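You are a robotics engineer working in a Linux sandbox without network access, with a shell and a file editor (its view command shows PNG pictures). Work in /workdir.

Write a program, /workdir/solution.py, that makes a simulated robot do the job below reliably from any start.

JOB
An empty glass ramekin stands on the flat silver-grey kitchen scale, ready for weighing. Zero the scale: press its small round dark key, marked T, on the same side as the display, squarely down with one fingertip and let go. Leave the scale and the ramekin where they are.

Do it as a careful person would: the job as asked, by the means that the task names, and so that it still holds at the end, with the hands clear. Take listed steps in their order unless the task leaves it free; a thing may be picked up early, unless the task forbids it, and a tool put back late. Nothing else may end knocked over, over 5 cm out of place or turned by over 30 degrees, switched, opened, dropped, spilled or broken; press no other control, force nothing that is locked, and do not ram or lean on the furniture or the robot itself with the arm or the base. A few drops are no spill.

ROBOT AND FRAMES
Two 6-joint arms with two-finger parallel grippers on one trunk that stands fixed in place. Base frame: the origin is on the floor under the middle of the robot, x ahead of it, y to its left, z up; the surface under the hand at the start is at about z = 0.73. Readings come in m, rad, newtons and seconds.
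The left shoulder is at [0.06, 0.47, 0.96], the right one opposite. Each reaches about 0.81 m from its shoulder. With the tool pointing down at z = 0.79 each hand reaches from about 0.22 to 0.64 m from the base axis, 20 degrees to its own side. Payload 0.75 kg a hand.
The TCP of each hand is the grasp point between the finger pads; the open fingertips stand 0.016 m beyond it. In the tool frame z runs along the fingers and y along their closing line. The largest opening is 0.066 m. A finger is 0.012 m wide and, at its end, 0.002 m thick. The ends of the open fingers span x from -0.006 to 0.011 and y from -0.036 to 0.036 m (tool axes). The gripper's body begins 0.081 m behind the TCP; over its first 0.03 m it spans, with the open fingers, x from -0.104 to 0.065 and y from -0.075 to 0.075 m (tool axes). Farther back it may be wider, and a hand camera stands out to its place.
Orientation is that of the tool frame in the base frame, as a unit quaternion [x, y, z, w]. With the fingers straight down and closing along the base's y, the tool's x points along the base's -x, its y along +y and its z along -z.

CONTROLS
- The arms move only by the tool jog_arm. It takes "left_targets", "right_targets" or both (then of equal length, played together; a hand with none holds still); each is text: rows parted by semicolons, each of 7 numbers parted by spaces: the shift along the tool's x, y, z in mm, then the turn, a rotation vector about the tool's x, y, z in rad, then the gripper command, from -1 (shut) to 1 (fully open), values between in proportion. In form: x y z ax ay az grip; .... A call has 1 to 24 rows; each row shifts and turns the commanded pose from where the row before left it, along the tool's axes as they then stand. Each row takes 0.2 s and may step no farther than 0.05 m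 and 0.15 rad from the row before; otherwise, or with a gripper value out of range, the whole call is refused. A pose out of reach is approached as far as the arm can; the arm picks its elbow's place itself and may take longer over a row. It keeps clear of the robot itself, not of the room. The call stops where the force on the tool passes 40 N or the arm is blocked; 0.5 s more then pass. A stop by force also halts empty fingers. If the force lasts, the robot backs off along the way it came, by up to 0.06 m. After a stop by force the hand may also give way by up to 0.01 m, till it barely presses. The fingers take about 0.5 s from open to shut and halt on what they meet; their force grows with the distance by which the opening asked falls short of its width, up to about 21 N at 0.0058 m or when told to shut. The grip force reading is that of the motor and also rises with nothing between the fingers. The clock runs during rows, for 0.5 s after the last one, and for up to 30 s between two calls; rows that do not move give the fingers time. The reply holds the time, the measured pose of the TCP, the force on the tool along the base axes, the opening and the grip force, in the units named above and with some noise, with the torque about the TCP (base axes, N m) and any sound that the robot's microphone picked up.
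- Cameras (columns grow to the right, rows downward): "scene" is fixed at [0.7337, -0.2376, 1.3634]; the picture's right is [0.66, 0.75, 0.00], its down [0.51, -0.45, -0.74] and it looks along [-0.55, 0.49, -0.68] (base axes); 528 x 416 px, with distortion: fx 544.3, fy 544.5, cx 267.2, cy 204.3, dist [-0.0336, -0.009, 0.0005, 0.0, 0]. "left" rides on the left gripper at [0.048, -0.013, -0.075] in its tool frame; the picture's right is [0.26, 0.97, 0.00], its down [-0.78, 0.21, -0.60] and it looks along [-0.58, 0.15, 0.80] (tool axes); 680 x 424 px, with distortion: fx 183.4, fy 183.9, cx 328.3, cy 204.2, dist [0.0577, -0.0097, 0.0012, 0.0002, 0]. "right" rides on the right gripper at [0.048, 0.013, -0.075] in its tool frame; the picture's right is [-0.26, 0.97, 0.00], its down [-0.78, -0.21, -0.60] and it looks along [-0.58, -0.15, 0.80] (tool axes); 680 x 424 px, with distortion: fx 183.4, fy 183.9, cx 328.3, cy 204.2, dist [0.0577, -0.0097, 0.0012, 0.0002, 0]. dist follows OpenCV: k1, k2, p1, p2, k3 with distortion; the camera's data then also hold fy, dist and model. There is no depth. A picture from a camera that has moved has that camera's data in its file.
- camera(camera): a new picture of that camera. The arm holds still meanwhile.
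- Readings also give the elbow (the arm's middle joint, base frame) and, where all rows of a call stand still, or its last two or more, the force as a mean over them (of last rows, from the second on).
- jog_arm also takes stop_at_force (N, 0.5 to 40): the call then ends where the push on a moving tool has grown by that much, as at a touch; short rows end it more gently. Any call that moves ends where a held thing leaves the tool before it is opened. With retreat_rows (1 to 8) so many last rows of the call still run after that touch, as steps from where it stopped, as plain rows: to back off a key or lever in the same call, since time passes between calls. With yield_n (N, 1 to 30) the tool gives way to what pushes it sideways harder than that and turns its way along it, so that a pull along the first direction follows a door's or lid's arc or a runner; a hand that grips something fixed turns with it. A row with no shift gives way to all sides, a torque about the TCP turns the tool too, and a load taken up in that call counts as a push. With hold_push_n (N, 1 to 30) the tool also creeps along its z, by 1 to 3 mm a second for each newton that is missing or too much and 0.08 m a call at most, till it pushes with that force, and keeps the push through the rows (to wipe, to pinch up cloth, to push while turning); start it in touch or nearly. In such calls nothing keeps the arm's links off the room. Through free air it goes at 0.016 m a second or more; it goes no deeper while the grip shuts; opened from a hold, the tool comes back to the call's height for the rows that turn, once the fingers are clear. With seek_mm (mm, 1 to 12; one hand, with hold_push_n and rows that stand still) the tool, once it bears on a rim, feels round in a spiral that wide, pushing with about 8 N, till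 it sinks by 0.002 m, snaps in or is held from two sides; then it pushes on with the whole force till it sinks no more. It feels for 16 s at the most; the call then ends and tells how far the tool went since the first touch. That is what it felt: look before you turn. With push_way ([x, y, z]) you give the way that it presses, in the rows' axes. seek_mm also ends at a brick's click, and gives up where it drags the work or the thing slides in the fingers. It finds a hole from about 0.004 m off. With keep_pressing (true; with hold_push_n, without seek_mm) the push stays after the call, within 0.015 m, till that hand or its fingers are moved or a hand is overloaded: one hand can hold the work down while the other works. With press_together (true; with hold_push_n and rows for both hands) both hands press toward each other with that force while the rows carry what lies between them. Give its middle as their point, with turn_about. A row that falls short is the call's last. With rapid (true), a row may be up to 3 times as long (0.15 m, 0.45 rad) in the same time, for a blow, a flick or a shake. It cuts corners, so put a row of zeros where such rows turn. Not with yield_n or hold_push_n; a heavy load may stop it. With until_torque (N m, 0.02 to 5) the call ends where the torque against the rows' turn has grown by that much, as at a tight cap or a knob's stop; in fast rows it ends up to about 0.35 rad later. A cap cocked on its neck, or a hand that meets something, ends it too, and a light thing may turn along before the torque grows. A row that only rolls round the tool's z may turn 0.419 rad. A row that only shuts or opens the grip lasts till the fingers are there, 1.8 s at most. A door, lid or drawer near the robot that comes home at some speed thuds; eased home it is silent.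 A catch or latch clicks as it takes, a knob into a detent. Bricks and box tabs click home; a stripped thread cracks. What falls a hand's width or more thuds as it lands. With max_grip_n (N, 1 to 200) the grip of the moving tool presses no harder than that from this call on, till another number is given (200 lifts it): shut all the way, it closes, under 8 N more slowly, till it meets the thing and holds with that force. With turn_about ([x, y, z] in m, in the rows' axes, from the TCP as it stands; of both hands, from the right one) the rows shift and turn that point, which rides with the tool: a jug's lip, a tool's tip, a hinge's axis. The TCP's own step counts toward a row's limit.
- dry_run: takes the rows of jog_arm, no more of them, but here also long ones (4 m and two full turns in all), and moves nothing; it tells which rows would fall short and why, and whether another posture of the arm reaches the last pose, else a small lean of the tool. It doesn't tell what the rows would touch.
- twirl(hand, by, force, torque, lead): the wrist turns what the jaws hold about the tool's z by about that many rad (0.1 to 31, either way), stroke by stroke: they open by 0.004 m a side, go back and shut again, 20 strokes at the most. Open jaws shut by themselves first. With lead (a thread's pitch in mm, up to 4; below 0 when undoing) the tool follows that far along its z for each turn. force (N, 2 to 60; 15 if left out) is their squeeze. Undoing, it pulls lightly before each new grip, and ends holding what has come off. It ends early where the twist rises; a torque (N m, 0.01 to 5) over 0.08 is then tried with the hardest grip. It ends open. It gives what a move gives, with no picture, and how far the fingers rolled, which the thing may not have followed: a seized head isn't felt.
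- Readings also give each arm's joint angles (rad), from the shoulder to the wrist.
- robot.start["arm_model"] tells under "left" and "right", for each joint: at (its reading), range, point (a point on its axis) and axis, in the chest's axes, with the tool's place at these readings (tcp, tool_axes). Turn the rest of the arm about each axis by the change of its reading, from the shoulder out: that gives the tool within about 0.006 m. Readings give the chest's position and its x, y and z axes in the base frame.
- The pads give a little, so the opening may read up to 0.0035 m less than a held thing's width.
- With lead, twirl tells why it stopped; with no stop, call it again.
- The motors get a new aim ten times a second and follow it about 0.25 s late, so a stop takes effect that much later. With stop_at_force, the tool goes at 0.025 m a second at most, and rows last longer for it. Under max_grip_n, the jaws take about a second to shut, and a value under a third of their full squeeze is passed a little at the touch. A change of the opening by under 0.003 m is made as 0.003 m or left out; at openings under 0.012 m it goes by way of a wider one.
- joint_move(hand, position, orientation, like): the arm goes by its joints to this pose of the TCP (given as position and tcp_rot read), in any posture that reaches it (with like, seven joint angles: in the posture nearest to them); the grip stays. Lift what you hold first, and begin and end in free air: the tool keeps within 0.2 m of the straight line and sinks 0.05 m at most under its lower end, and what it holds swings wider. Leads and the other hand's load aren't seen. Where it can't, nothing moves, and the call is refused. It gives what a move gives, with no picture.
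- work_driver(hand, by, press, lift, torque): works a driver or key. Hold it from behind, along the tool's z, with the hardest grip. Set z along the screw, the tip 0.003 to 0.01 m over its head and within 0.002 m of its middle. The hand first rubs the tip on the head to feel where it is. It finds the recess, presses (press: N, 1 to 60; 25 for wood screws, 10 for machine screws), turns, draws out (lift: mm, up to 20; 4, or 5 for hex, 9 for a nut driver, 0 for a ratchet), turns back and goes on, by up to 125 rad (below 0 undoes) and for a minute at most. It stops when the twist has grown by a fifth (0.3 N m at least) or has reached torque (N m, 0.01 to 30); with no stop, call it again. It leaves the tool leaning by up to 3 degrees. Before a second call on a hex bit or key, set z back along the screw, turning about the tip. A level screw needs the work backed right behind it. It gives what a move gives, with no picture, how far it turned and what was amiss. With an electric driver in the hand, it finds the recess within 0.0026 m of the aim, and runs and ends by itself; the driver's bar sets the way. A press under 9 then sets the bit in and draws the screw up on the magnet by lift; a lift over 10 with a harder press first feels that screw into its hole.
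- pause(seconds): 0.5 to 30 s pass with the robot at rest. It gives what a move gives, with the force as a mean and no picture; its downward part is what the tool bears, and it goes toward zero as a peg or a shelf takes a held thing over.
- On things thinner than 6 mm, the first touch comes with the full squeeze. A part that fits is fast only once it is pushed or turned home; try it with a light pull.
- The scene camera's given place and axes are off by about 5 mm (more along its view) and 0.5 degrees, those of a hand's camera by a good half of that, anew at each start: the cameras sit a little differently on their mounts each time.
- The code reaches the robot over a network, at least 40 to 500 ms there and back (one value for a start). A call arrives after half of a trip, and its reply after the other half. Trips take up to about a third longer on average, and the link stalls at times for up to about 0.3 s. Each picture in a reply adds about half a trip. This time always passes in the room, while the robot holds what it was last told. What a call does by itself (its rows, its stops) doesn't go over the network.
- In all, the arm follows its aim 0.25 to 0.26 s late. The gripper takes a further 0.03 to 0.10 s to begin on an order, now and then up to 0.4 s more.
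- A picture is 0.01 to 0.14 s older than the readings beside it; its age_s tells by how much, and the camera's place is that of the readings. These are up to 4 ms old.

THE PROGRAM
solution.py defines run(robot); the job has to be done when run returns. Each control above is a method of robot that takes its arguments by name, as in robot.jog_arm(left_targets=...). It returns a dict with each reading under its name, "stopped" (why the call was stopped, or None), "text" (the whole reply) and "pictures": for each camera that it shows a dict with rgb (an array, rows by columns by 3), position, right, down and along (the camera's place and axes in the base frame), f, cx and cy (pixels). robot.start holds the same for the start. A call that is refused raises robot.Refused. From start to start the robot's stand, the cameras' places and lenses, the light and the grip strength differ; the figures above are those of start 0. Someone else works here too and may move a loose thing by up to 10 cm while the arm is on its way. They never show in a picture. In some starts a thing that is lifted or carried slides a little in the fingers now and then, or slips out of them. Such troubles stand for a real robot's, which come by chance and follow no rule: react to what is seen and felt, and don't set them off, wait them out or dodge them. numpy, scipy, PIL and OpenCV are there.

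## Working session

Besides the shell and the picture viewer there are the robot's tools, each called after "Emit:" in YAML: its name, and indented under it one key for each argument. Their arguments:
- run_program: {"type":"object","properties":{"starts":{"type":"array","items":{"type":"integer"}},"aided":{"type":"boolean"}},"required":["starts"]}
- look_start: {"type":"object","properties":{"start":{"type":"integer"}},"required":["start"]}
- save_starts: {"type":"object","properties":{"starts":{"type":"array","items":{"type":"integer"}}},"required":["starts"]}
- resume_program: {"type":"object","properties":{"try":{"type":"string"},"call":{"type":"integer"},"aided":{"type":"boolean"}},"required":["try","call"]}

Start 0 reads:
time_s: 0.0
left_position: [0.4416, 0.2719, 0.9874]
left_tcp_rot: [0.001, 1.0, 0.003, -0.005]
left_force: [-0.4, 0.3, 0.4]
left_ft_torque: [0.03, -0.01, 0.0]
left_finger_gap: 0.066
left_gripper_force: 0.0
left_joint angles: [0.478, 0.265, 0.0, 1.463, 0.0, 1.428, 0.476]
left_elbow: [0.181, 0.407, 1.234]
right_position: [0.3998, -0.1218, 0.9417]
right_tcp_rot: [0.0, 1.0, -0.005, -0.005]
right_force: [0.9, -0.4, 1.0]
right_ft_torque: [-0.03, 0.04, -0.02]
right_finger_gap: 0.066
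right_gripper_force: 0.1
right_joint angles: [0.798, 0.492, 0.0, 1.262, 0.0, 1.401, 0.798]
right_elbow: [0.196, -0.3308, 1.1961]
chest position: [0.0, 0.0, 0.96]
chest axes: [[1.0, -0.0002, 0.0], [0.0002, 1.0, 0.0], [0.0, 0.0, 1.0]]
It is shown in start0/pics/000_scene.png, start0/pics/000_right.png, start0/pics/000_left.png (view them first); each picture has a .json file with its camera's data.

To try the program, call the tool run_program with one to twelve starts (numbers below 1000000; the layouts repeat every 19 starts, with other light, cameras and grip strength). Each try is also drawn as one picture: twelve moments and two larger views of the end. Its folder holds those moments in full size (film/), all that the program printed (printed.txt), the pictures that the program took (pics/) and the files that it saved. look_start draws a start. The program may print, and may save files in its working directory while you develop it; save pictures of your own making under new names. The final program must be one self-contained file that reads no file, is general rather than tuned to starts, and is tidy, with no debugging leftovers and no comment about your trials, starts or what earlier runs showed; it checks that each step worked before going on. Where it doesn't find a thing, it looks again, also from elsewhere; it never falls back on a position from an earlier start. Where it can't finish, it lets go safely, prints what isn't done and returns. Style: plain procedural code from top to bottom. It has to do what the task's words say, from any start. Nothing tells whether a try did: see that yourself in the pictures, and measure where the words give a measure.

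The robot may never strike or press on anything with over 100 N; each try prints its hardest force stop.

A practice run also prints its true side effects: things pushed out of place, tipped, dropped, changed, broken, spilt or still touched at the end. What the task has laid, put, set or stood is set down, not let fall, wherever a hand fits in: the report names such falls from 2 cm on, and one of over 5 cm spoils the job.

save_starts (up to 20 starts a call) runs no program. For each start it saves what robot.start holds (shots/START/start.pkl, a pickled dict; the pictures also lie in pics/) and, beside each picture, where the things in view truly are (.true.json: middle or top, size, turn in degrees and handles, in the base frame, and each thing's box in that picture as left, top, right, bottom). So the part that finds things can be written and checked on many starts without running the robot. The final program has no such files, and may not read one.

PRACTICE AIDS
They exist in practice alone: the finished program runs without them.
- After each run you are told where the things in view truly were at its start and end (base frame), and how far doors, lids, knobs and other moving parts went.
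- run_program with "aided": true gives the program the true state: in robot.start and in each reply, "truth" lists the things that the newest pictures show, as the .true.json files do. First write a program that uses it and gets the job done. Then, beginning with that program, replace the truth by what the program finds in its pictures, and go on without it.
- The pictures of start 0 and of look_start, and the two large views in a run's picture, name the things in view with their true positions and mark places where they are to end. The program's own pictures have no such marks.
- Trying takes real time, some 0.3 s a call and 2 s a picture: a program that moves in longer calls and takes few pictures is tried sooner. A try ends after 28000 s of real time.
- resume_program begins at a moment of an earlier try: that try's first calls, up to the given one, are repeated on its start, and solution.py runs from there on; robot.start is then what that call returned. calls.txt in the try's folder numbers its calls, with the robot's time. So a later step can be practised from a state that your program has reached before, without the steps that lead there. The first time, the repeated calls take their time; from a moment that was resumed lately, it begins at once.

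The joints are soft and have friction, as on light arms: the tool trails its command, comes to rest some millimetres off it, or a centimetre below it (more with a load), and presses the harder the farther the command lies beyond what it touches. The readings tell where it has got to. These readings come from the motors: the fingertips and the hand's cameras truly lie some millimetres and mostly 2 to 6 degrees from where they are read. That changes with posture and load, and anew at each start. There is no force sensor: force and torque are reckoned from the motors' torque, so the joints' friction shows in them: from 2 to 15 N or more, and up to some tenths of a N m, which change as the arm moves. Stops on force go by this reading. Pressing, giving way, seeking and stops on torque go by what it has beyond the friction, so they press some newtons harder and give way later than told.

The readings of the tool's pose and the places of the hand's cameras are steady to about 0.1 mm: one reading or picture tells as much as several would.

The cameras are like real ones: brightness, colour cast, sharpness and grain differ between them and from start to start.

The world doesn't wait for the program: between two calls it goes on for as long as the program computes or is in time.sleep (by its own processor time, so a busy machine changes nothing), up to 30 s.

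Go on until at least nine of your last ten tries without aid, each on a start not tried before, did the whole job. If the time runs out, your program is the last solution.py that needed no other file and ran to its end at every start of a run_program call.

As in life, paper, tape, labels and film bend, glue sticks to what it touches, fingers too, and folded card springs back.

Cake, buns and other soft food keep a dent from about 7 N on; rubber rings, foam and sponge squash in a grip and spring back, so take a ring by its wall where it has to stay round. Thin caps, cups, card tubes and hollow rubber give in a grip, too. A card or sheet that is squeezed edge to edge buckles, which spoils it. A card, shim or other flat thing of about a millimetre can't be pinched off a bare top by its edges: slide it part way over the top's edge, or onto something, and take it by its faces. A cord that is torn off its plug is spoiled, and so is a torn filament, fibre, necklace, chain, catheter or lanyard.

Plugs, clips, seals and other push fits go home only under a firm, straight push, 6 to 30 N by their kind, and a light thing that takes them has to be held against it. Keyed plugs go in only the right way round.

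```bash
cd /workdir; ls -laR . | head -50; cat start0/pics/*.json
```

```text
.:
total 16
drwxr-xr-x  4 agent agent 4096 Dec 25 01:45 .
drwxr-xr-x 22 root  root  4096 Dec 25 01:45 ..
drwxr-xr-x  2 agent agent 4096 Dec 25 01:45 pics
drwxr-xr-x  3 agent agent 4096 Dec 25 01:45 start0

./pics:
total 8
drwxr-xr-x 2 agent agent 4096 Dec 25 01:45 .
drwxr-xr-x 4 agent agent 4096 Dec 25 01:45 ..

./start0:
total 12
drwxr-xr-x 3 agent agent 4096 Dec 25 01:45 .
drwxr-xr-x 4 agent agent 4096 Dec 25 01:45 ..
drwxr-xr-x 2 agent agent 4096 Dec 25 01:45 pics

./start0/pics:
total 1060
drwxr-xr-x 2 agent agent   4096 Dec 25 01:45 .
drwxr-xr-x 3 agent agent   4096 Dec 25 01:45 ..
-rw-r--r-- 1 agent agent    276 Jan  1  1970 000_left.json
-rw-r--r-- 1 agent agent 367987 Jan  1  1970 000_left.png
-rw-r--r-- 1 agent agent    277 Jan  1  1970 000_right.json
-rw-r--r-- 1 agent agent 430778 Jan  1  1970 000_right.png
-rw-r--r-- 1 agent agent    272 Jan  1  1970 000_scene.json
-rw-r--r-- 1 agent agent 259349 Jan  1  1970 000_scene.png
{"position": [0.3943, 0.2589, 1.0622], "right": [-0.2534, 0.9673, 0.0086], "down": [0.7826, 0.1998, 0.5896], "along": [0.5686, 0.1561, -0.8077], "f": 183.4, "cx": 328.3, "cy": 204.2, "fy": 183.9, "dist": [0.0577, -0.0097, 0.0012, 0.0002, 0], "model": "radial", "age_s": 0.065}{"position": [0.3536, -0.1086, 1.0159], "right": [0.256, 0.9666, -0.0124], "down": [0.7809, -0.1992, 0.592], "along": [0.5698, -0.1612, -0.8058], "f": 183.4, "cx": 328.3, "cy": 204.2, "fy": 183.9, "dist": [0.0577, -0.0097, 0.0012, 0.0002, 0], "model": "radial", "age_s": 0.079}{"position": [0.7337, -0.2376, 1.3634], "right": [0.6634, 0.7482, 0.0], "down": [0.5056, -0.4483, -0.7371], "along": [-0.5516, 0.489, -0.6757], "f": 544.3, "cx": 267.2, "cy": 204.3, "fy": 544.5, "dist": [-0.0336, -0.009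, 0.0005, 0.0, 0], "model": "radial", "age_s": 0.084}
```

View /workdir/start0/pics/000_scene.png

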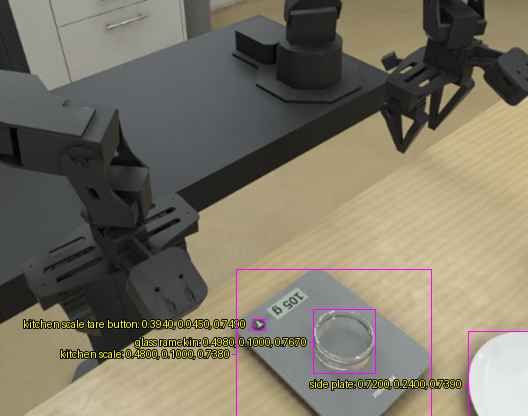

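View /workdir/start0/pics/000_right.png

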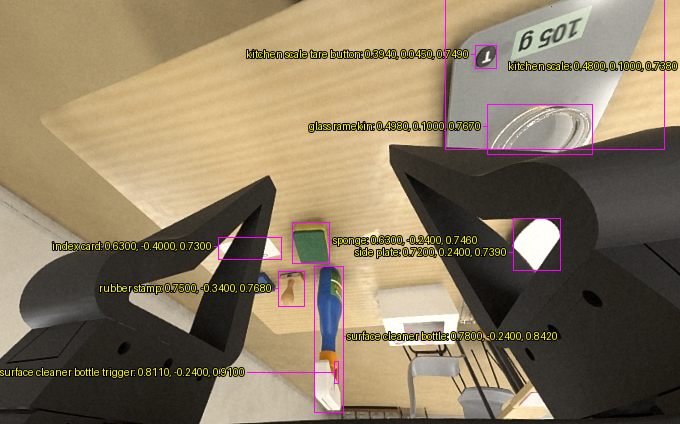

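View /workdir/start0/pics/000_left.png

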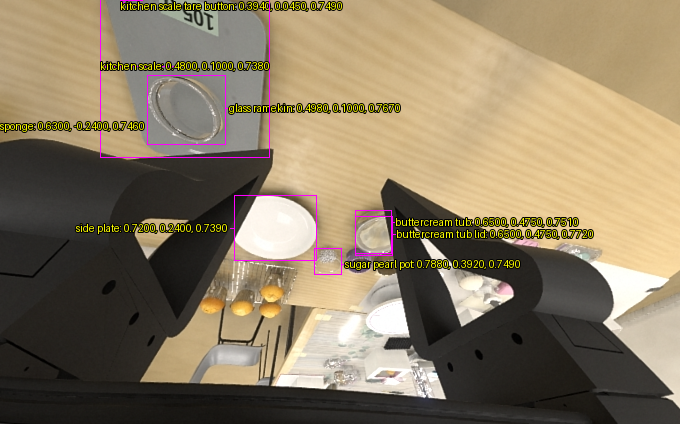

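Emit:
save_starts:
  starts: [0,1,2,3,4,5,6,7,8,9,10,11,12,13,14,15,16,17,18]

```text
shots/0: start.pkl, pics/000_scene.true.json, pics/000_right.true.json, pics/000_left.true.json
shots/1: start.pkl, pics/000_scene.true.json, pics/000_right.true.json, pics/000_left.true.json
shots/2: start.pkl, pics/000_scene.true.json, pics/000_right.true.json, pics/000_left.true.json
shots/3: start.pkl, pics/000_scene.true.json, pics/000_right.true.json, pics/000_left.true.json
shots/4: start.pkl, pics/000_scene.true.json, pics/000_right.true.json, pics/000_left.true.json
shots/5: start.pkl, pics/000_scene.true.json, pics/000_right.true.json, pics/000_left.true.json
shots/6: start.pkl, pics/000_scene.true.json, pics/000_right.true.json, pics/000_left.true.json
shots/7: start.pkl, pics/000_scene.true.json, pics/000_right.true.json, pics/000_left.true.json
shots/8: start.pkl, pics/000_scene.true.json, pics/000_right.true.json, pics/000_left.true.json
shots/9: start.pkl, pics/000_scene.true.json, pics/000_right.true.json, pics/000_left.true.json
shots/10: start.pkl, pics/000_scene.true.json, pics/000_right.true.json, pics/000_left.true.json
shots/11: start.pkl, pics/000_scene.true.json, pics/000_right.true.json, pics/000_left.true.json
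shots/12: start.pkl, pics/000_scene.true.json, pics/000_right.true.json, pics/000_left.true.json
shots/13: start.pkl, pics/000_scene.true.json, pics/000_right.true.json, pics/000_left.true.json
shots/14: start.pkl, pics/000_scene.true.json, pics/000_right.true.json, pics/000_left.true.json
shots/15: start.pkl, pics/000_scene.true.json, pics/000_right.true.json, pics/000_left.true.json
shots/16: start.pkl, pics/000_scene.true.json, pics/000_right.true.json, pics/000_left.true.json
shots/17: start.pkl, pics/000_scene.true.json, pics/000_right.true.json, pics/000_left.true.json
shots/18: start.pkl, pics/000_scene.true.json, pics/000_right.true.json, pics/000_left.true.json
```

```bash
cd /workdir; cat shots/0/pics/000_scene.true.json; echo; python3 -c "
import pickle,json,numpy as np
s=pickle.load(open('shots/0/start.pkl','rb'))
for k,v in s.items():
    if k=='pictures':
        for c,p in v.items(): print(c,{a:(b.shape if hasattr(b,'shape') and a=='rgb' else b) for a,b in p.items()})
    else: print(k,repr(v))
for i in range(19):
    s=pickle.load(open(f'shots/{i}/start.pkl','rb'))
    d={}
    for c in ['scene','left','right']:
        t=json.load(open(f'shots/{i}/pics/000_{c}.true.json'))
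        for o in (t if isinstance(t,list) else t.get('things',t)):
            d.setdefault(o['name'],[o,[]])[1].append(c)
    print(i,s['left_position'],s['right_position'],np.round(s['pictures']['scene']['position'],2))
    for n in d:
        if 'scale' in n or 'ramek' in n: print('    ',{k:v for k,v in d[n][0].items() if k!='box'},d[n][1])
"; nproc; free -g; python3 -c "import cv2,scipy;print(cv2.__version__,scipy.__version__)"; pip list 2>/dev/null
```

```text
{"time_s": 0.0, "things": [{"name": "kitchen scale tare button", "centre": [0.394, 0.045, 0.749], "handles": [[0.394, 0.045, 0.75]], "moves": "slides", "axis": [0.0, 0.0, -1.0], "now": -0.0, "shut_open": [0.0, 0.002], "box": [252, 319, 265, 330]}, {"name": "glass ramekin", "centre": [0.498, 0.1, 0.767], "size": [0.077, 0.077, 0.038], "yaw": -90.0, "tilt": 0, "foot_top_z": [0.747, 0.786], "box": [313, 309, 375, 373]}, {"name": "kitchen scale", "centre": [0.48, 0.1, 0.738], "size": [0.17, 0.22, 0.018], "yaw": -90.0, "tilt": 0, "foot_top_z": [0.729, 0.747], "box": [236, 269, 431, 419]}, {"name": "sponge", "centre": [0.63, -0.24, 0.746], "corners": [[0.679, -0.218, 0.733], [0.591, -0.203, 0.733], [0.581, -0.262, 0.747], [0.669, -0.277, 0.759]], "top_z": 0.761}, {"name": "buttercream tub lid", "centre": [0.65, 0.475, 0.772], "size": [0.116, 0.116, 0.01], "yaw": -150.0, "tilt": 0, "foot_top_z": [0.767, 0.776]}, {"name": "side plate", "centre": [0.72, 0.24, 0.739], "size": [0.2, 0.197, 0.02], "yaw": -90.0, "tilt": 0, "foot_top_z": [0.729, 0.749], "box": [468, 331, 537, 418]}, {"name": "buttercream tub", "centre": [0.65, 0.475, 0.751], "size": [0.108, 0.108, 0.043], "yaw": -150.0, "tilt": 0, "foot_top_z": [0.729, 0.773]}, {"name": "surface cleaner bottle", "centre": [0.78, -0.24, 0.842], "size": [0.099, 0.052, 0.225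], "yaw": 180.0, "tilt": 0, "foot_top_z": [0.729, 0.954]}, {"name": "index card", "centre": [0.63, -0.4, 0.73], "size": [0.127, 0.076, 0.0], "yaw": -86.0, "tilt": 0, "foot_top_z": [0.729, 0.73]}, {"name": "surface cleaner bottle trigger", "centre": [0.811, -0.24, 0.91], "handles": [[0.817, -0.24, 0.904]], "moves": "turns", "axis": [0.0, 1.0, 0.0], "pivot": [0.806, -0.24, 0.932], "now": -0.0, "shut_open": [0.0, 20.0]}, {"name": "sugar pearl pot", "centre": [0.788, 0.392, 0.749], "size": [0.068, 0.068, 0.039], "yaw": -90.0, "tilt": 0, "foot_top_z": [0.729, 0.768]}, {"name": "rubber stamp", "centre": [0.75, -0.34, 0.768], "size": [0.062, 0.032, 0.078], "yaw": -90.0, "tilt": 0, "foot_top_z": [0.729, 0.807], "handles": [[0.75, -0.34, 0.79]]}]}
stopped None
text 'time_s: 0.0\nleft_position: [0.4416, 0.2719, 0.9874]\nleft_tcp_rot: [0.001, 1.0, 0.003, -0.005]\nleft_force: [-0.4, 0.3, 0.4]\nleft_ft_torque: [0.03, -0.01, 0.0]\nleft_finger_gap: 0.066\nleft_gripper_force: 0.0\nleft_joint angles: [0.478, 0.265, 0.0, 1.463, 0.0, 1.428, 0.476]\nleft_elbow: [0.181, 0.407, 1.234]\nright_position: [0.3998, -0.1218, 0.9417]\nright_tcp_rot: [0.0, 1.0, -0.005, -0.005]\nright_force: [0.9, -0.4, 1.0]\nright_ft_torque: [-0.03, 0.04, -0.02]\nright_finger_gap: 0.066\nright_gripper_force: 0.1\nright_joint angles: [0.798, 0.492, 0.0, 1.262, 0.0, 1.401, 0.798]\nright_elbow: [0.196, -0.3308, 1.1961]\nchest position: [0.0, 0.0, 0.96]\nchest axes: [[1.0, -0.0002, 0.0], [0.0002, 1.0, 0.0], [0.0, 0.0, 1.0]]'
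time_s 0.0
left_position [0.4416, 0.2719, 0.9874]
left_tcp_rot [0.001, 1.0, 0.003, -0.005]
left_force [-0.4, 0.3, 0.4]
left_ft_torque [0.03, -0.01, 0.0]
left_finger_gap 0.066
left_gripper_force 0.0
left_joint angles [0.478, 0.265, 0.0, 1.463, 0.0, 1.428, 0.476]
left_elbow [0.181, 0.407, 1.234]
right_position [0.3998, -0.1218, 0.9417]
right_tcp_rot [0.0, 1.0, -0.005, -0.005]
right_force [0.9, -0.4, 1.0]
right_ft_torque [-0.03, 0.04, -0.02]
right_finger_gap 0.066
right_gripper_force 0.1
right_joint angles [0.798, 0.492, 0.0, 1.262, 0.0, 1.401, 0.798]
right_elbow [0.196, -0.3308, 1.1961]
chest position [0.0, 0.0, 0.96]
chest axes [[1.0, -0.0002, 0.0], [0.0002, 1.0, 0.0], [0.0, 0.0, 1.0]]
scene {'position': array([ 0.7337, -0.2376,  1.3634]), 'right': array([0.6634, 0.7482, 0.    ]), 'down': array([ 0.5056, -0.4483, -0.7371]), 'along': array([-0.5516,  0.489 , -0.6757]), 'f': 544.3, 'cx': 267.2, 'cy': 204.3, 'fy': 544.5, 'dist': array([-0.0336, -0.009 ,  0.0005,  0.    ,  0.    ]), 'model': 'radial', 'age_s': 0.084, 'rgb': (416, 528, 3)}
right {'position': array([ 0.3536, -0.1086,  1.0159]), 'right': array([ 0.256 ,  0.9666, -0.0124]), 'down': array([ 0.7809, -0.1992,  0.592 ]), 'along': array([ 0.5698, -0.1612, -0.8058]), 'f': 183.4, 'cx': 328.3, 'cy': 204.2, 'fy': 183.9, 'dist': array([ 0.0577, -0.0097,  0.0012,  0.0002,  0.    ]), 'model': 'radial', 'age_s': 0.079, 'rgb': (424, 680, 3)}
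left {'position': array([0.3943, 0.2589, 1.0622]), 'right': array([-0.2534,  0.9673,  0.0086]), 'down': array([0.7826, 0.1998, 0.5896]), 'along': array([ 0.5686,  0.1561, -0.8077]), 'f': 183.4, 'cx': 328.3, 'cy': 204.2, 'fy': 183.9, 'dist': array([ 0.0577, -0.0097,  0.0012,  0.0002,  0.    ]), 'model': 'radial', 'age_s': 0.065, 'rgb': (424, 680, 3)}
arm_model {'left': {'at': [0.47857, 0.26459, 0.0, 1.46241, 0.0, 1.42716, 0.4763], 'range': [[-3.05433, 3.05433], [-1.81514, 1.22173], [0.0, 0.0], [0.03491, 3.10669], [-3.05433, 3.05433], [-1.8326, 2.19911], [-3.05433, 3.05433]], 'point': [[0.06, 0.47, -0.0481], [0.06, 0.47, 0.0], [0.06, 0.47, 0.0], [0.1807, 0.4074, 0.274], [0.3561, 0.3164, 0.2428], [0.4437, 0.271, 0.2273], [0.4426, 0.2716, 0.1225]], 'axis': [[0.0, 0.0, -1.0], [0.4604, 0.8877, 0.0], [0.0, 0.0, 0.0], [0.4604, 0.8877, 0.0], [-0.8769, 0.4548, 0.1557], [0.4605, 0.8877, 0.0001], [0.0113, -0.0059, 0.9999]], 'slides': [False, False, False, False, False, False, False], 'tcp': [0.4416, 0.2721, 0.0275], 'tool_axes': [[-0.9999, 0.0015, 0.0105], [0.0015, 1.0, 0.0059], [-0.0105, 0.0059, -0.9999]]}, 'right': {'at': [0.79814, 0.49253, 0.0, 1.26205, -0.00035, 1.4008, 0.79692], 'range': [[-3.05433, 3.05433], [-1.81514, 1.22173], [0.0, 0.0], [0.03491, 3.10669], [-3.05433, 3.05433], [-1.8326, 2.19911], [-3.05433, 3.05433]], 'point': [[0.06, -0.47, -0.048], [0.06, -0.47, 0.0], [0.06, -0.47, 0.0], [0.1957, -0.3308, 0.2362], [0.3329, -0.19, 0.1996], [0.4015, -0.1196, 0.1813], [0.4005, -0.1207, 0.0766]], 'axis': [[0.0, 0.0, 1.0], [-0.7161, 0.698, 0.0], [0.0, 0.0, 0.0], [-0.7161, 0.698, 0.0], [0.6863, 0.704, -0.1828], [-0.7161, 0.698, -0.0003], [-0.0094, -0.0102, -0.9999]], 'slides': [False, False, False, False, False, False, False], 'tcp': [0.3997, -0.1217, -0.0184], 'tool_axes': [[-1.0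, -0.0005, 0.0086], [-0.0006, 0.9999, -0.0102], [-0.0086, -0.0102, -0.9999]]}}
0 [0.4416, 0.2719, 0.9874] [0.3998, -0.1218, 0.9417] [ 0.73 -0.24  1.36]
     {'name': 'kitchen scale tare button', 'centre': [0.394, 0.045, 0.749], 'handles': [[0.394, 0.045, 0.75]], 'moves': 'slides', 'axis': [0.0, 0.0, -1.0], 'now': -0.0, 'shut_open': [0.0, 0.002]} ['scene', 'left', 'right']
     {'name': 'glass ramekin', 'centre': [0.498, 0.1, 0.767], 'size': [0.077, 0.077, 0.038], 'yaw': -90.0, 'tilt': 0, 'foot_top_z': [0.747, 0.786]} ['scene', 'left', 'right']
     {'name': 'kitchen scale', 'centre': [0.48, 0.1, 0.738], 'size': [0.17, 0.22, 0.018], 'yaw': -90.0, 'tilt': 0, 'foot_top_z': [0.729, 0.747]} ['scene', 'left', 'right']
1 [0.4181, 0.2245, 0.9875] [0.3345, -0.1161, 1.0345] [ 0.89 -0.1   1.29]
     {'name': 'kitchen scale tare button', 'centre': [0.494, -0.005, 0.749], 'handles': [[0.494, -0.005, 0.75]], 'moves': 'slides', 'axis': [0.0, 0.0, -1.0], 'now': -0.0, 'shut_open': [0.0, 0.002]} ['scene', 'left', 'right']
     {'name': 'glass ramekin', 'centre': [0.598, 0.05, 0.767], 'size': [0.077, 0.077, 0.038], 'yaw': -90.0, 'tilt': 0, 'foot_top_z': [0.747, 0.786]} ['scene', 'left', 'right']
     {'name': 'kitchen scale', 'centre': [0.58, 0.05, 0.738], 'size': [0.17, 0.22, 0.018], 'yaw': -90.0, 'tilt': 0, 'foot_top_z': [0.729, 0.747]} ['scene', 'left', 'right']
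2 [0.3689, 0.1964, 0.9808] [0.3957, -0.1333, 0.9621] [0.69 0.4  1.27]
     {'name': 'kitchen scale tare button', 'centre': [0.444, -0.005, 0.749], 'handles': [[0.444, -0.005, 0.75]], 'moves': 'slides', 'axis': [0.0, 0.0, -1.0], 'now': -0.0, 'shut_open': [0.0, 0.002]} ['scene', 'left', 'right']
     {'name': 'glass ramekin', 'centre': [0.548, 0.05, 0.767], 'size': [0.077, 0.077, 0.038], 'yaw': -90.0, 'tilt': 0, 'foot_top_z': [0.747, 0.786]} ['scene', 'left', 'right']
     {'name': 'kitchen scale', 'centre': [0.53, 0.05, 0.738], 'size': [0.17, 0.22, 0.018], 'yaw': -90.0, 'tilt': 0, 'foot_top_z': [0.729, 0.747]} ['scene', 'left', 'right']
3 [0.4471, 0.2764, 0.9417] [0.3364, -0.1105, 1.0329] [0.74 0.06 1.44]
     {'name': 'kitchen scale tare button', 'centre': [0.394, 0.045, 0.749], 'handles': [[0.394, 0.045, 0.75]], 'moves': 'slides', 'axis': [0.0, 0.0, -1.0], 'now': -0.0, 'shut_open': [0.0, 0.002]} ['scene', 'left', 'right']
     {'name': 'glass ramekin', 'centre': [0.498, 0.1, 0.767], 'size': [0.077, 0.077, 0.038], 'yaw': -90.0, 'tilt': 0, 'foot_top_z': [0.747, 0.786]} ['scene', 'left', 'right']
     {'name': 'kitchen scale', 'centre': [0.48, 0.1, 0.738], 'size': [0.17, 0.22, 0.018], 'yaw': -90.0, 'tilt': 0, 'foot_top_z': [0.729, 0.747]} ['scene', 'left', 'right']
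4 [0.3371, 0.1085, 1.0112] [0.3857, -0.1614, 0.9559] [0.88 0.01 1.29]
     {'name': 'kitchen scale tare button', 'centre': [0.494, -0.005, 0.749], 'handles': [[0.494, -0.005, 0.75]], 'moves': 'slides', 'axis': [0.0, 0.0, -1.0], 'now': -0.0, 'shut_open': [0.0, 0.002]} ['scene', 'left', 'right']
     {'name': 'glass ramekin', 'centre': [0.598, 0.05, 0.767], 'size': [0.077, 0.077, 0.038], 'yaw': -90.0, 'tilt': 0, 'foot_top_z': [0.747, 0.786]} ['scene', 'left', 'right']
     {'name': 'kitchen scale', 'centre': [0.58, 0.05, 0.738], 'size': [0.17, 0.22, 0.018], 'yaw': -90.0, 'tilt': 0, 'foot_top_z': [0.729, 0.747]} ['scene', 'left', 'right']
5 [0.3381, 0.105, 1.0081] [0.3749, -0.1852, 1.0078] [1.05 0.04 1.57]
     {'name': 'kitchen scale tare button', 'centre': [0.444, -0.005, 0.749], 'handles': [[0.444, -0.005, 0.75]], 'moves': 'slides', 'axis': [0.0, 0.0, -1.0], 'now': -0.0, 'shut_open': [0.0, 0.002]} ['scene', 'left', 'right']
     {'name': 'glass ramekin', 'centre': [0.548, 0.05, 0.767], 'size': [0.077, 0.077, 0.038], 'yaw': -90.0, 'tilt': 0, 'foot_top_z': [0.747, 0.786]} ['scene', 'left', 'right']
     {'name': 'kitchen scale', 'centre': [0.53, 0.05, 0.738], 'size': [0.17, 0.22, 0.018], 'yaw': -90.0, 'tilt': 0, 'foot_top_z': [0.729, 0.747]} ['scene', 'left', 'right']
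6 [0.3806, 0.1733, 0.9733] [0.4073, -0.0913, 0.9316] [0.04 0.33 1.42]
     {'name': 'kitchen scale tare button', 'centre': [0.394, 0.045, 0.749], 'handles': [[0.394, 0.045, 0.75]], 'moves': 'slides', 'axis': [0.0, 0.0, -1.0], 'now': -0.0, 'shut_open': [0.0, 0.002]} ['scene', 'left', 'right']
     {'name': 'glass ramekin', 'centre': [0.498, 0.1, 0.767], 'size': [0.077, 0.077, 0.038], 'yaw': -90.0, 'tilt': 0, 'foot_top_z': [0.747, 0.786]} ['scene', 'left', 'right']
     {'name': 'kitchen scale', 'centre': [0.48, 0.1, 0.738], 'size': [0.17, 0.22, 0.018], 'yaw': -90.0, 'tilt': 0, 'foot_top_z': [0.729, 0.747]} ['scene', 'left', 'right']
7 [0.3912, 0.147, 0.9456] [0.3337, -0.1172, 0.9901] [0.88 0.03 1.3 ]
     {'name': 'kitchen scale tare button', 'centre': [0.494, -0.005, 0.749], 'handles': [[0.494, -0.005, 0.75]], 'moves': 'slides', 'axis': [0.0, 0.0, -1.0], 'now': -0.0, 'shut_open': [0.0, 0.002]} ['scene', 'left', 'right']
     {'name': 'glass ramekin', 'centre': [0.598, 0.05, 0.767], 'size': [0.077, 0.077, 0.038], 'yaw': -90.0, 'tilt': 0, 'foot_top_z': [0.747, 0.786]} ['scene', 'left', 'right']
     {'name': 'kitchen scale', 'centre': [0.58, 0.05, 0.738], 'size': [0.17, 0.22, 0.018], 'yaw': -90.0, 'tilt': 0, 'foot_top_z': [0.729, 0.747]} ['scene', 'left', 'right']
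8 [0.3253, 0.1407, 1.0036] [0.3755, -0.1838, 1.0157] [ 0.71 -0.    1.42]
     {'name': 'kitchen scale tare button', 'centre': [0.444, -0.005, 0.749], 'handles': [[0.444, -0.005, 0.75]], 'moves': 'slides', 'axis': [0.0, 0.0, -1.0], 'now': -0.0, 'shut_open': [0.0, 0.002]} ['scene', 'left', 'right']
     {'name': 'glass ramekin', 'centre': [0.548, 0.05, 0.767], 'size': [0.077, 0.077, 0.038], 'yaw': -90.0, 'tilt': 0, 'foot_top_z': [0.747, 0.786]} ['scene', 'left', 'right']
     {'name': 'kitchen scale', 'centre': [0.53, 0.05, 0.738], 'size': [0.17, 0.22, 0.018], 'yaw': -90.0, 'tilt': 0, 'foot_top_z': [0.729, 0.747]} ['scene', 'left', 'right']
9 [0.4375, 0.3097, 0.9947] [0.3472, -0.0687, 0.9725] [0.77 0.19 1.41]
     {'name': 'kitchen scale tare button', 'centre': [0.394, 0.045, 0.749], 'handles': [[0.394, 0.045, 0.75]], 'moves': 'slides', 'axis': [0.0, 0.0, -1.0], 'now': -0.0, 'shut_open': [0.0, 0.002]} ['scene', 'left', 'right']
     {'name': 'glass ramekin', 'centre': [0.498, 0.1, 0.767], 'size': [0.077, 0.077, 0.038], 'yaw': -90.0, 'tilt': 0, 'foot_top_z': [0.747, 0.786]} ['scene', 'left', 'right']
     {'name': 'kitchen scale', 'centre': [0.48, 0.1, 0.738], 'size': [0.17, 0.22, 0.018], 'yaw': -90.0, 'tilt': 0, 'foot_top_z': [0.729, 0.747]} ['scene', 'left', 'right']
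10 [0.3996, 0.1225, 0.9611] [0.3766, -0.1802, 0.9419] [ 0.87 -0.17  1.28]
     {'name': 'kitchen scale tare button', 'centre': [0.494, -0.005, 0.749], 'handles': [[0.494, -0.005, 0.75]], 'moves': 'slides', 'axis': [0.0, 0.0, -1.0], 'now': -0.0, 'shut_open': [0.0, 0.002]} ['scene', 'left', 'right']
     {'name': 'glass ramekin', 'centre': [0.598, 0.05, 0.767], 'size': [0.077, 0.077, 0.038], 'yaw': -90.0, 'tilt': 0, 'foot_top_z': [0.747, 0.786]} ['scene', 'left', 'right']
     {'name': 'kitchen scale', 'centre': [0.58, 0.05, 0.738], 'size': [0.17, 0.22, 0.018], 'yaw': -90.0, 'tilt': 0, 'foot_top_z': [0.729, 0.747]} ['scene', 'left', 'right']
11 [0.331, 0.1267, 1.0112] [0.3971, -0.1302, 0.9416] [-0.   -0.31  1.36]
     {'name': 'kitchen scale tare button', 'centre': [0.444, -0.005, 0.749], 'handles': [[0.444, -0.005, 0.75]], 'moves': 'slides', 'axis': [0.0, 0.0, -1.0], 'now': -0.0, 'shut_open': [0.0, 0.002]} ['scene', 'left', 'right']
     {'name': 'glass ramekin', 'centre': [0.548, 0.05, 0.767], 'size': [0.077, 0.077, 0.038], 'yaw': -90.0, 'tilt': 0, 'foot_top_z': [0.747, 0.786]} ['scene', 'left', 'right']
     {'name': 'kitchen scale', 'centre': [0.53, 0.05, 0.738], 'size': [0.17, 0.22, 0.018], 'yaw': -90.0, 'tilt': 0, 'foot_top_z': [0.729, 0.747]} ['scene', 'left', 'right']
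12 [0.3286, 0.1325, 1.0092] [0.397, -0.13, 0.9542] [0.76 0.09 1.4 ]
     {'name': 'kitchen scale tare button', 'centre': [0.494, -0.005, 0.749], 'handles': [[0.494, -0.005, 0.75]], 'moves': 'slides', 'axis': [0.0, 0.0, -1.0], 'now': -0.0, 'shut_open': [0.0, 0.002]} ['scene', 'left', 'right']
     {'name': 'glass ramekin', 'centre': [0.598, 0.05, 0.767], 'size': [0.077, 0.077, 0.038], 'yaw': -90.0, 'tilt': 0, 'foot_top_z': [0.747, 0.786]} ['scene', 'left', 'right']
     {'name': 'kitchen scale', 'centre': [0.58, 0.05, 0.738], 'size': [0.17, 0.22, 0.018], 'yaw': -90.0, 'tilt': 0, 'foot_top_z': [0.729, 0.747]} ['scene', 'left', 'right']
13 [0.3823, 0.1697, 0.9906] [0.3766, -0.1818, 1.0126] [ 0.01 -0.31  1.4 ]
     {'name': 'kitchen scale tare button', 'centre': [0.444, -0.005, 0.749], 'handles': [[0.444, -0.005, 0.75]], 'moves': 'slides', 'axis': [0.0, 0.0, -1.0], 'now': -0.0, 'shut_open': [0.0, 0.002]} ['scene', 'left', 'right']
     {'name': 'glass ramekin', 'centre': [0.548, 0.05, 0.767], 'size': [0.077, 0.077, 0.038], 'yaw': -90.0, 'tilt': 0, 'foot_top_z': [0.747, 0.786]} ['scene', 'left', 'right']
     {'name': 'kitchen scale', 'centre': [0.53, 0.05, 0.738], 'size': [0.17, 0.22, 0.018], 'yaw': -90.0, 'tilt': 0, 'foot_top_z': [0.729, 0.747]} ['scene', 'left', 'right']
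14 [0.397, 0.1295, 0.944] [0.3879, -0.1545, 0.9453] [0.67 0.21 1.42]
     {'name': 'kitchen scale tare button', 'centre': [0.494, -0.005, 0.749], 'handles': [[0.494, -0.005, 0.75]], 'moves': 'slides', 'axis': [0.0, 0.0, -1.0], 'now': -0.0, 'shut_open': [0.0, 0.002]} ['scene', 'left', 'right']
     {'name': 'glass ramekin', 'centre': [0.598, 0.05, 0.767], 'size': [0.077, 0.077, 0.038], 'yaw': -90.0, 'tilt': 0, 'foot_top_z': [0.747, 0.786]} ['scene', 'left', 'right']
     {'name': 'kitchen scale', 'centre': [0.58, 0.05, 0.738], 'size': [0.17, 0.22, 0.018], 'yaw': -90.0, 'tilt': 0, 'foot_top_z': [0.729, 0.747]} ['scene', 'left', 'right']
15 [0.3772, 0.1794, 0.9399] [0.322, -0.1477, 1.0253] [-0.03  0.47  1.22]
     {'name': 'kitchen scale tare button', 'centre': [0.444, -0.005, 0.749], 'handles': [[0.444, -0.005, 0.75]], 'moves': 'slides', 'axis': [0.0, 0.0, -1.0], 'now': -0.0, 'shut_open': [0.0, 0.002]} ['scene', 'left', 'right']
     {'name': 'glass ramekin', 'centre': [0.548, 0.05, 0.767], 'size': [0.077, 0.077, 0.038], 'yaw': -90.0, 'tilt': 0, 'foot_top_z': [0.747, 0.786]} ['scene', 'left', 'right']
     {'name': 'kitchen scale', 'centre': [0.53, 0.05, 0.738], 'size': [0.17, 0.22, 0.018], 'yaw': -90.0, 'tilt': 0, 'foot_top_z': [0.729, 0.747]} ['scene', 'left', 'right']
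16 [0.3272, 0.1357, 0.9978] [0.4327, -0.2054, 0.9431] [0.82 0.27 1.26]
     {'name': 'kitchen scale tare button', 'centre': [0.494, -0.005, 0.749], 'handles': [[0.494, -0.005, 0.75]], 'moves': 'slides', 'axis': [0.0, 0.0, -1.0], 'now': -0.0, 'shut_open': [0.0, 0.002]} ['scene', 'left', 'right']
     {'name': 'glass ramekin', 'centre': [0.598, 0.05, 0.767], 'size': [0.077, 0.077, 0.038], 'yaw': -90.0, 'tilt': 0, 'foot_top_z': [0.747, 0.786]} ['scene', 'left', 'right']
     {'name': 'kitchen scale', 'centre': [0.58, 0.05, 0.738], 'size': [0.17, 0.22, 0.018], 'yaw': -90.0, 'tilt': 0, 'foot_top_z': [0.729, 0.747]} ['scene', 'left', 'right']
17 [0.3813, 0.1717, 0.9908] [0.3797, -0.1753, 0.9734] [-0.   -0.41  1.29]
     {'name': 'kitchen scale tare button', 'centre': [0.444, -0.005, 0.749], 'handles': [[0.444, -0.005, 0.75]], 'moves': 'slides', 'axis': [0.0, 0.0, -1.0], 'now': -0.0, 'shut_open': [0.0, 0.002]} ['scene', 'left', 'right']
     {'name': 'glass ramekin', 'centre': [0.548, 0.05, 0.767], 'size': [0.077, 0.077, 0.038], 'yaw': -90.0, 'tilt': 0, 'foot_top_z': [0.747, 0.786]} ['scene', 'left', 'right']
     {'name': 'kitchen scale', 'centre': [0.53, 0.05, 0.738], 'size': [0.17, 0.22, 0.018], 'yaw': -90.0, 'tilt': 0, 'foot_top_z': [0.729, 0.747]} ['scene', 'left', 'right']
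18 [0.4254, 0.204, 0.9381] [0.4123, -0.2263, 1.004] [0.76 0.29 1.35]
     {'name': 'kitchen scale tare button', 'centre': [0.444, -0.005, 0.749], 'handles': [[0.444, -0.005, 0.75]], 'moves': 'slides', 'axis': [0.0, 0.0, -1.0], 'now': -0.0, 'shut_open': [0.0, 0.002]} ['scene', 'left', 'right']
     {'name': 'glass ramekin', 'centre': [0.548, 0.05, 0.767], 'size': [0.077, 0.077, 0.038], 'yaw': -90.0, 'tilt': 0, 'foot_top_z': [0.747, 0.786]} ['scene', 'left', 'right']
     {'name': 'kitchen scale', 'centre': [0.53, 0.05, 0.738], 'size': [0.17, 0.22, 0.018], 'yaw': -90.0, 'tilt': 0, 'foot_top_z': [0.729, 0.747]} ['scene', 'left', 'right']
2
               total        used        free      shared  buff/cache   available
Mem:               3           0           3           0           0           3
Swap:              0           0           0
4.12.0 1.16.1
```

```bash
cd /workdir; mkdir -p my; python3 -c "
import cv2,numpy as np
for g,rng in enumerate([range(0,9),range(9,19)]):
    ims=[]
    for i in rng:
        im=cv2.imread(f'shots/{i}/pics/000_scene.png'); print(i,im.shape)
        im=cv2.resize(im,(528,416))
        cv2.putText(im,str(i),(5,25),0,1,(0,0,255),2); ims.append(im)
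    while len(ims)%3: ims.append(ims[0]*0)
    cv2.imwrite(f'my/scenes{g}.png',np.vstack([np.hstack(ims[k:k+3]) for k in range(0,len(ims),3)]))
"
```

```text
0 (416, 528, 3)
1 (416, 528, 3)
2 (416, 528, 3)
3 (416, 528, 3)
4 (416, 528, 3)
5 (416, 528, 3)
6 (416, 528, 3)
7 (416, 528, 3)
8 (416, 528, 3)
9 (416, 528, 3)
10 (416, 528, 3)
11 (416, 528, 3)
12 (416, 528, 3)
13 (416, 528, 3)
14 (416, 528, 3)
15 (416, 528, 3)
16 (416, 528, 3)
17 (416, 528, 3)
18 (416, 528, 3)
```

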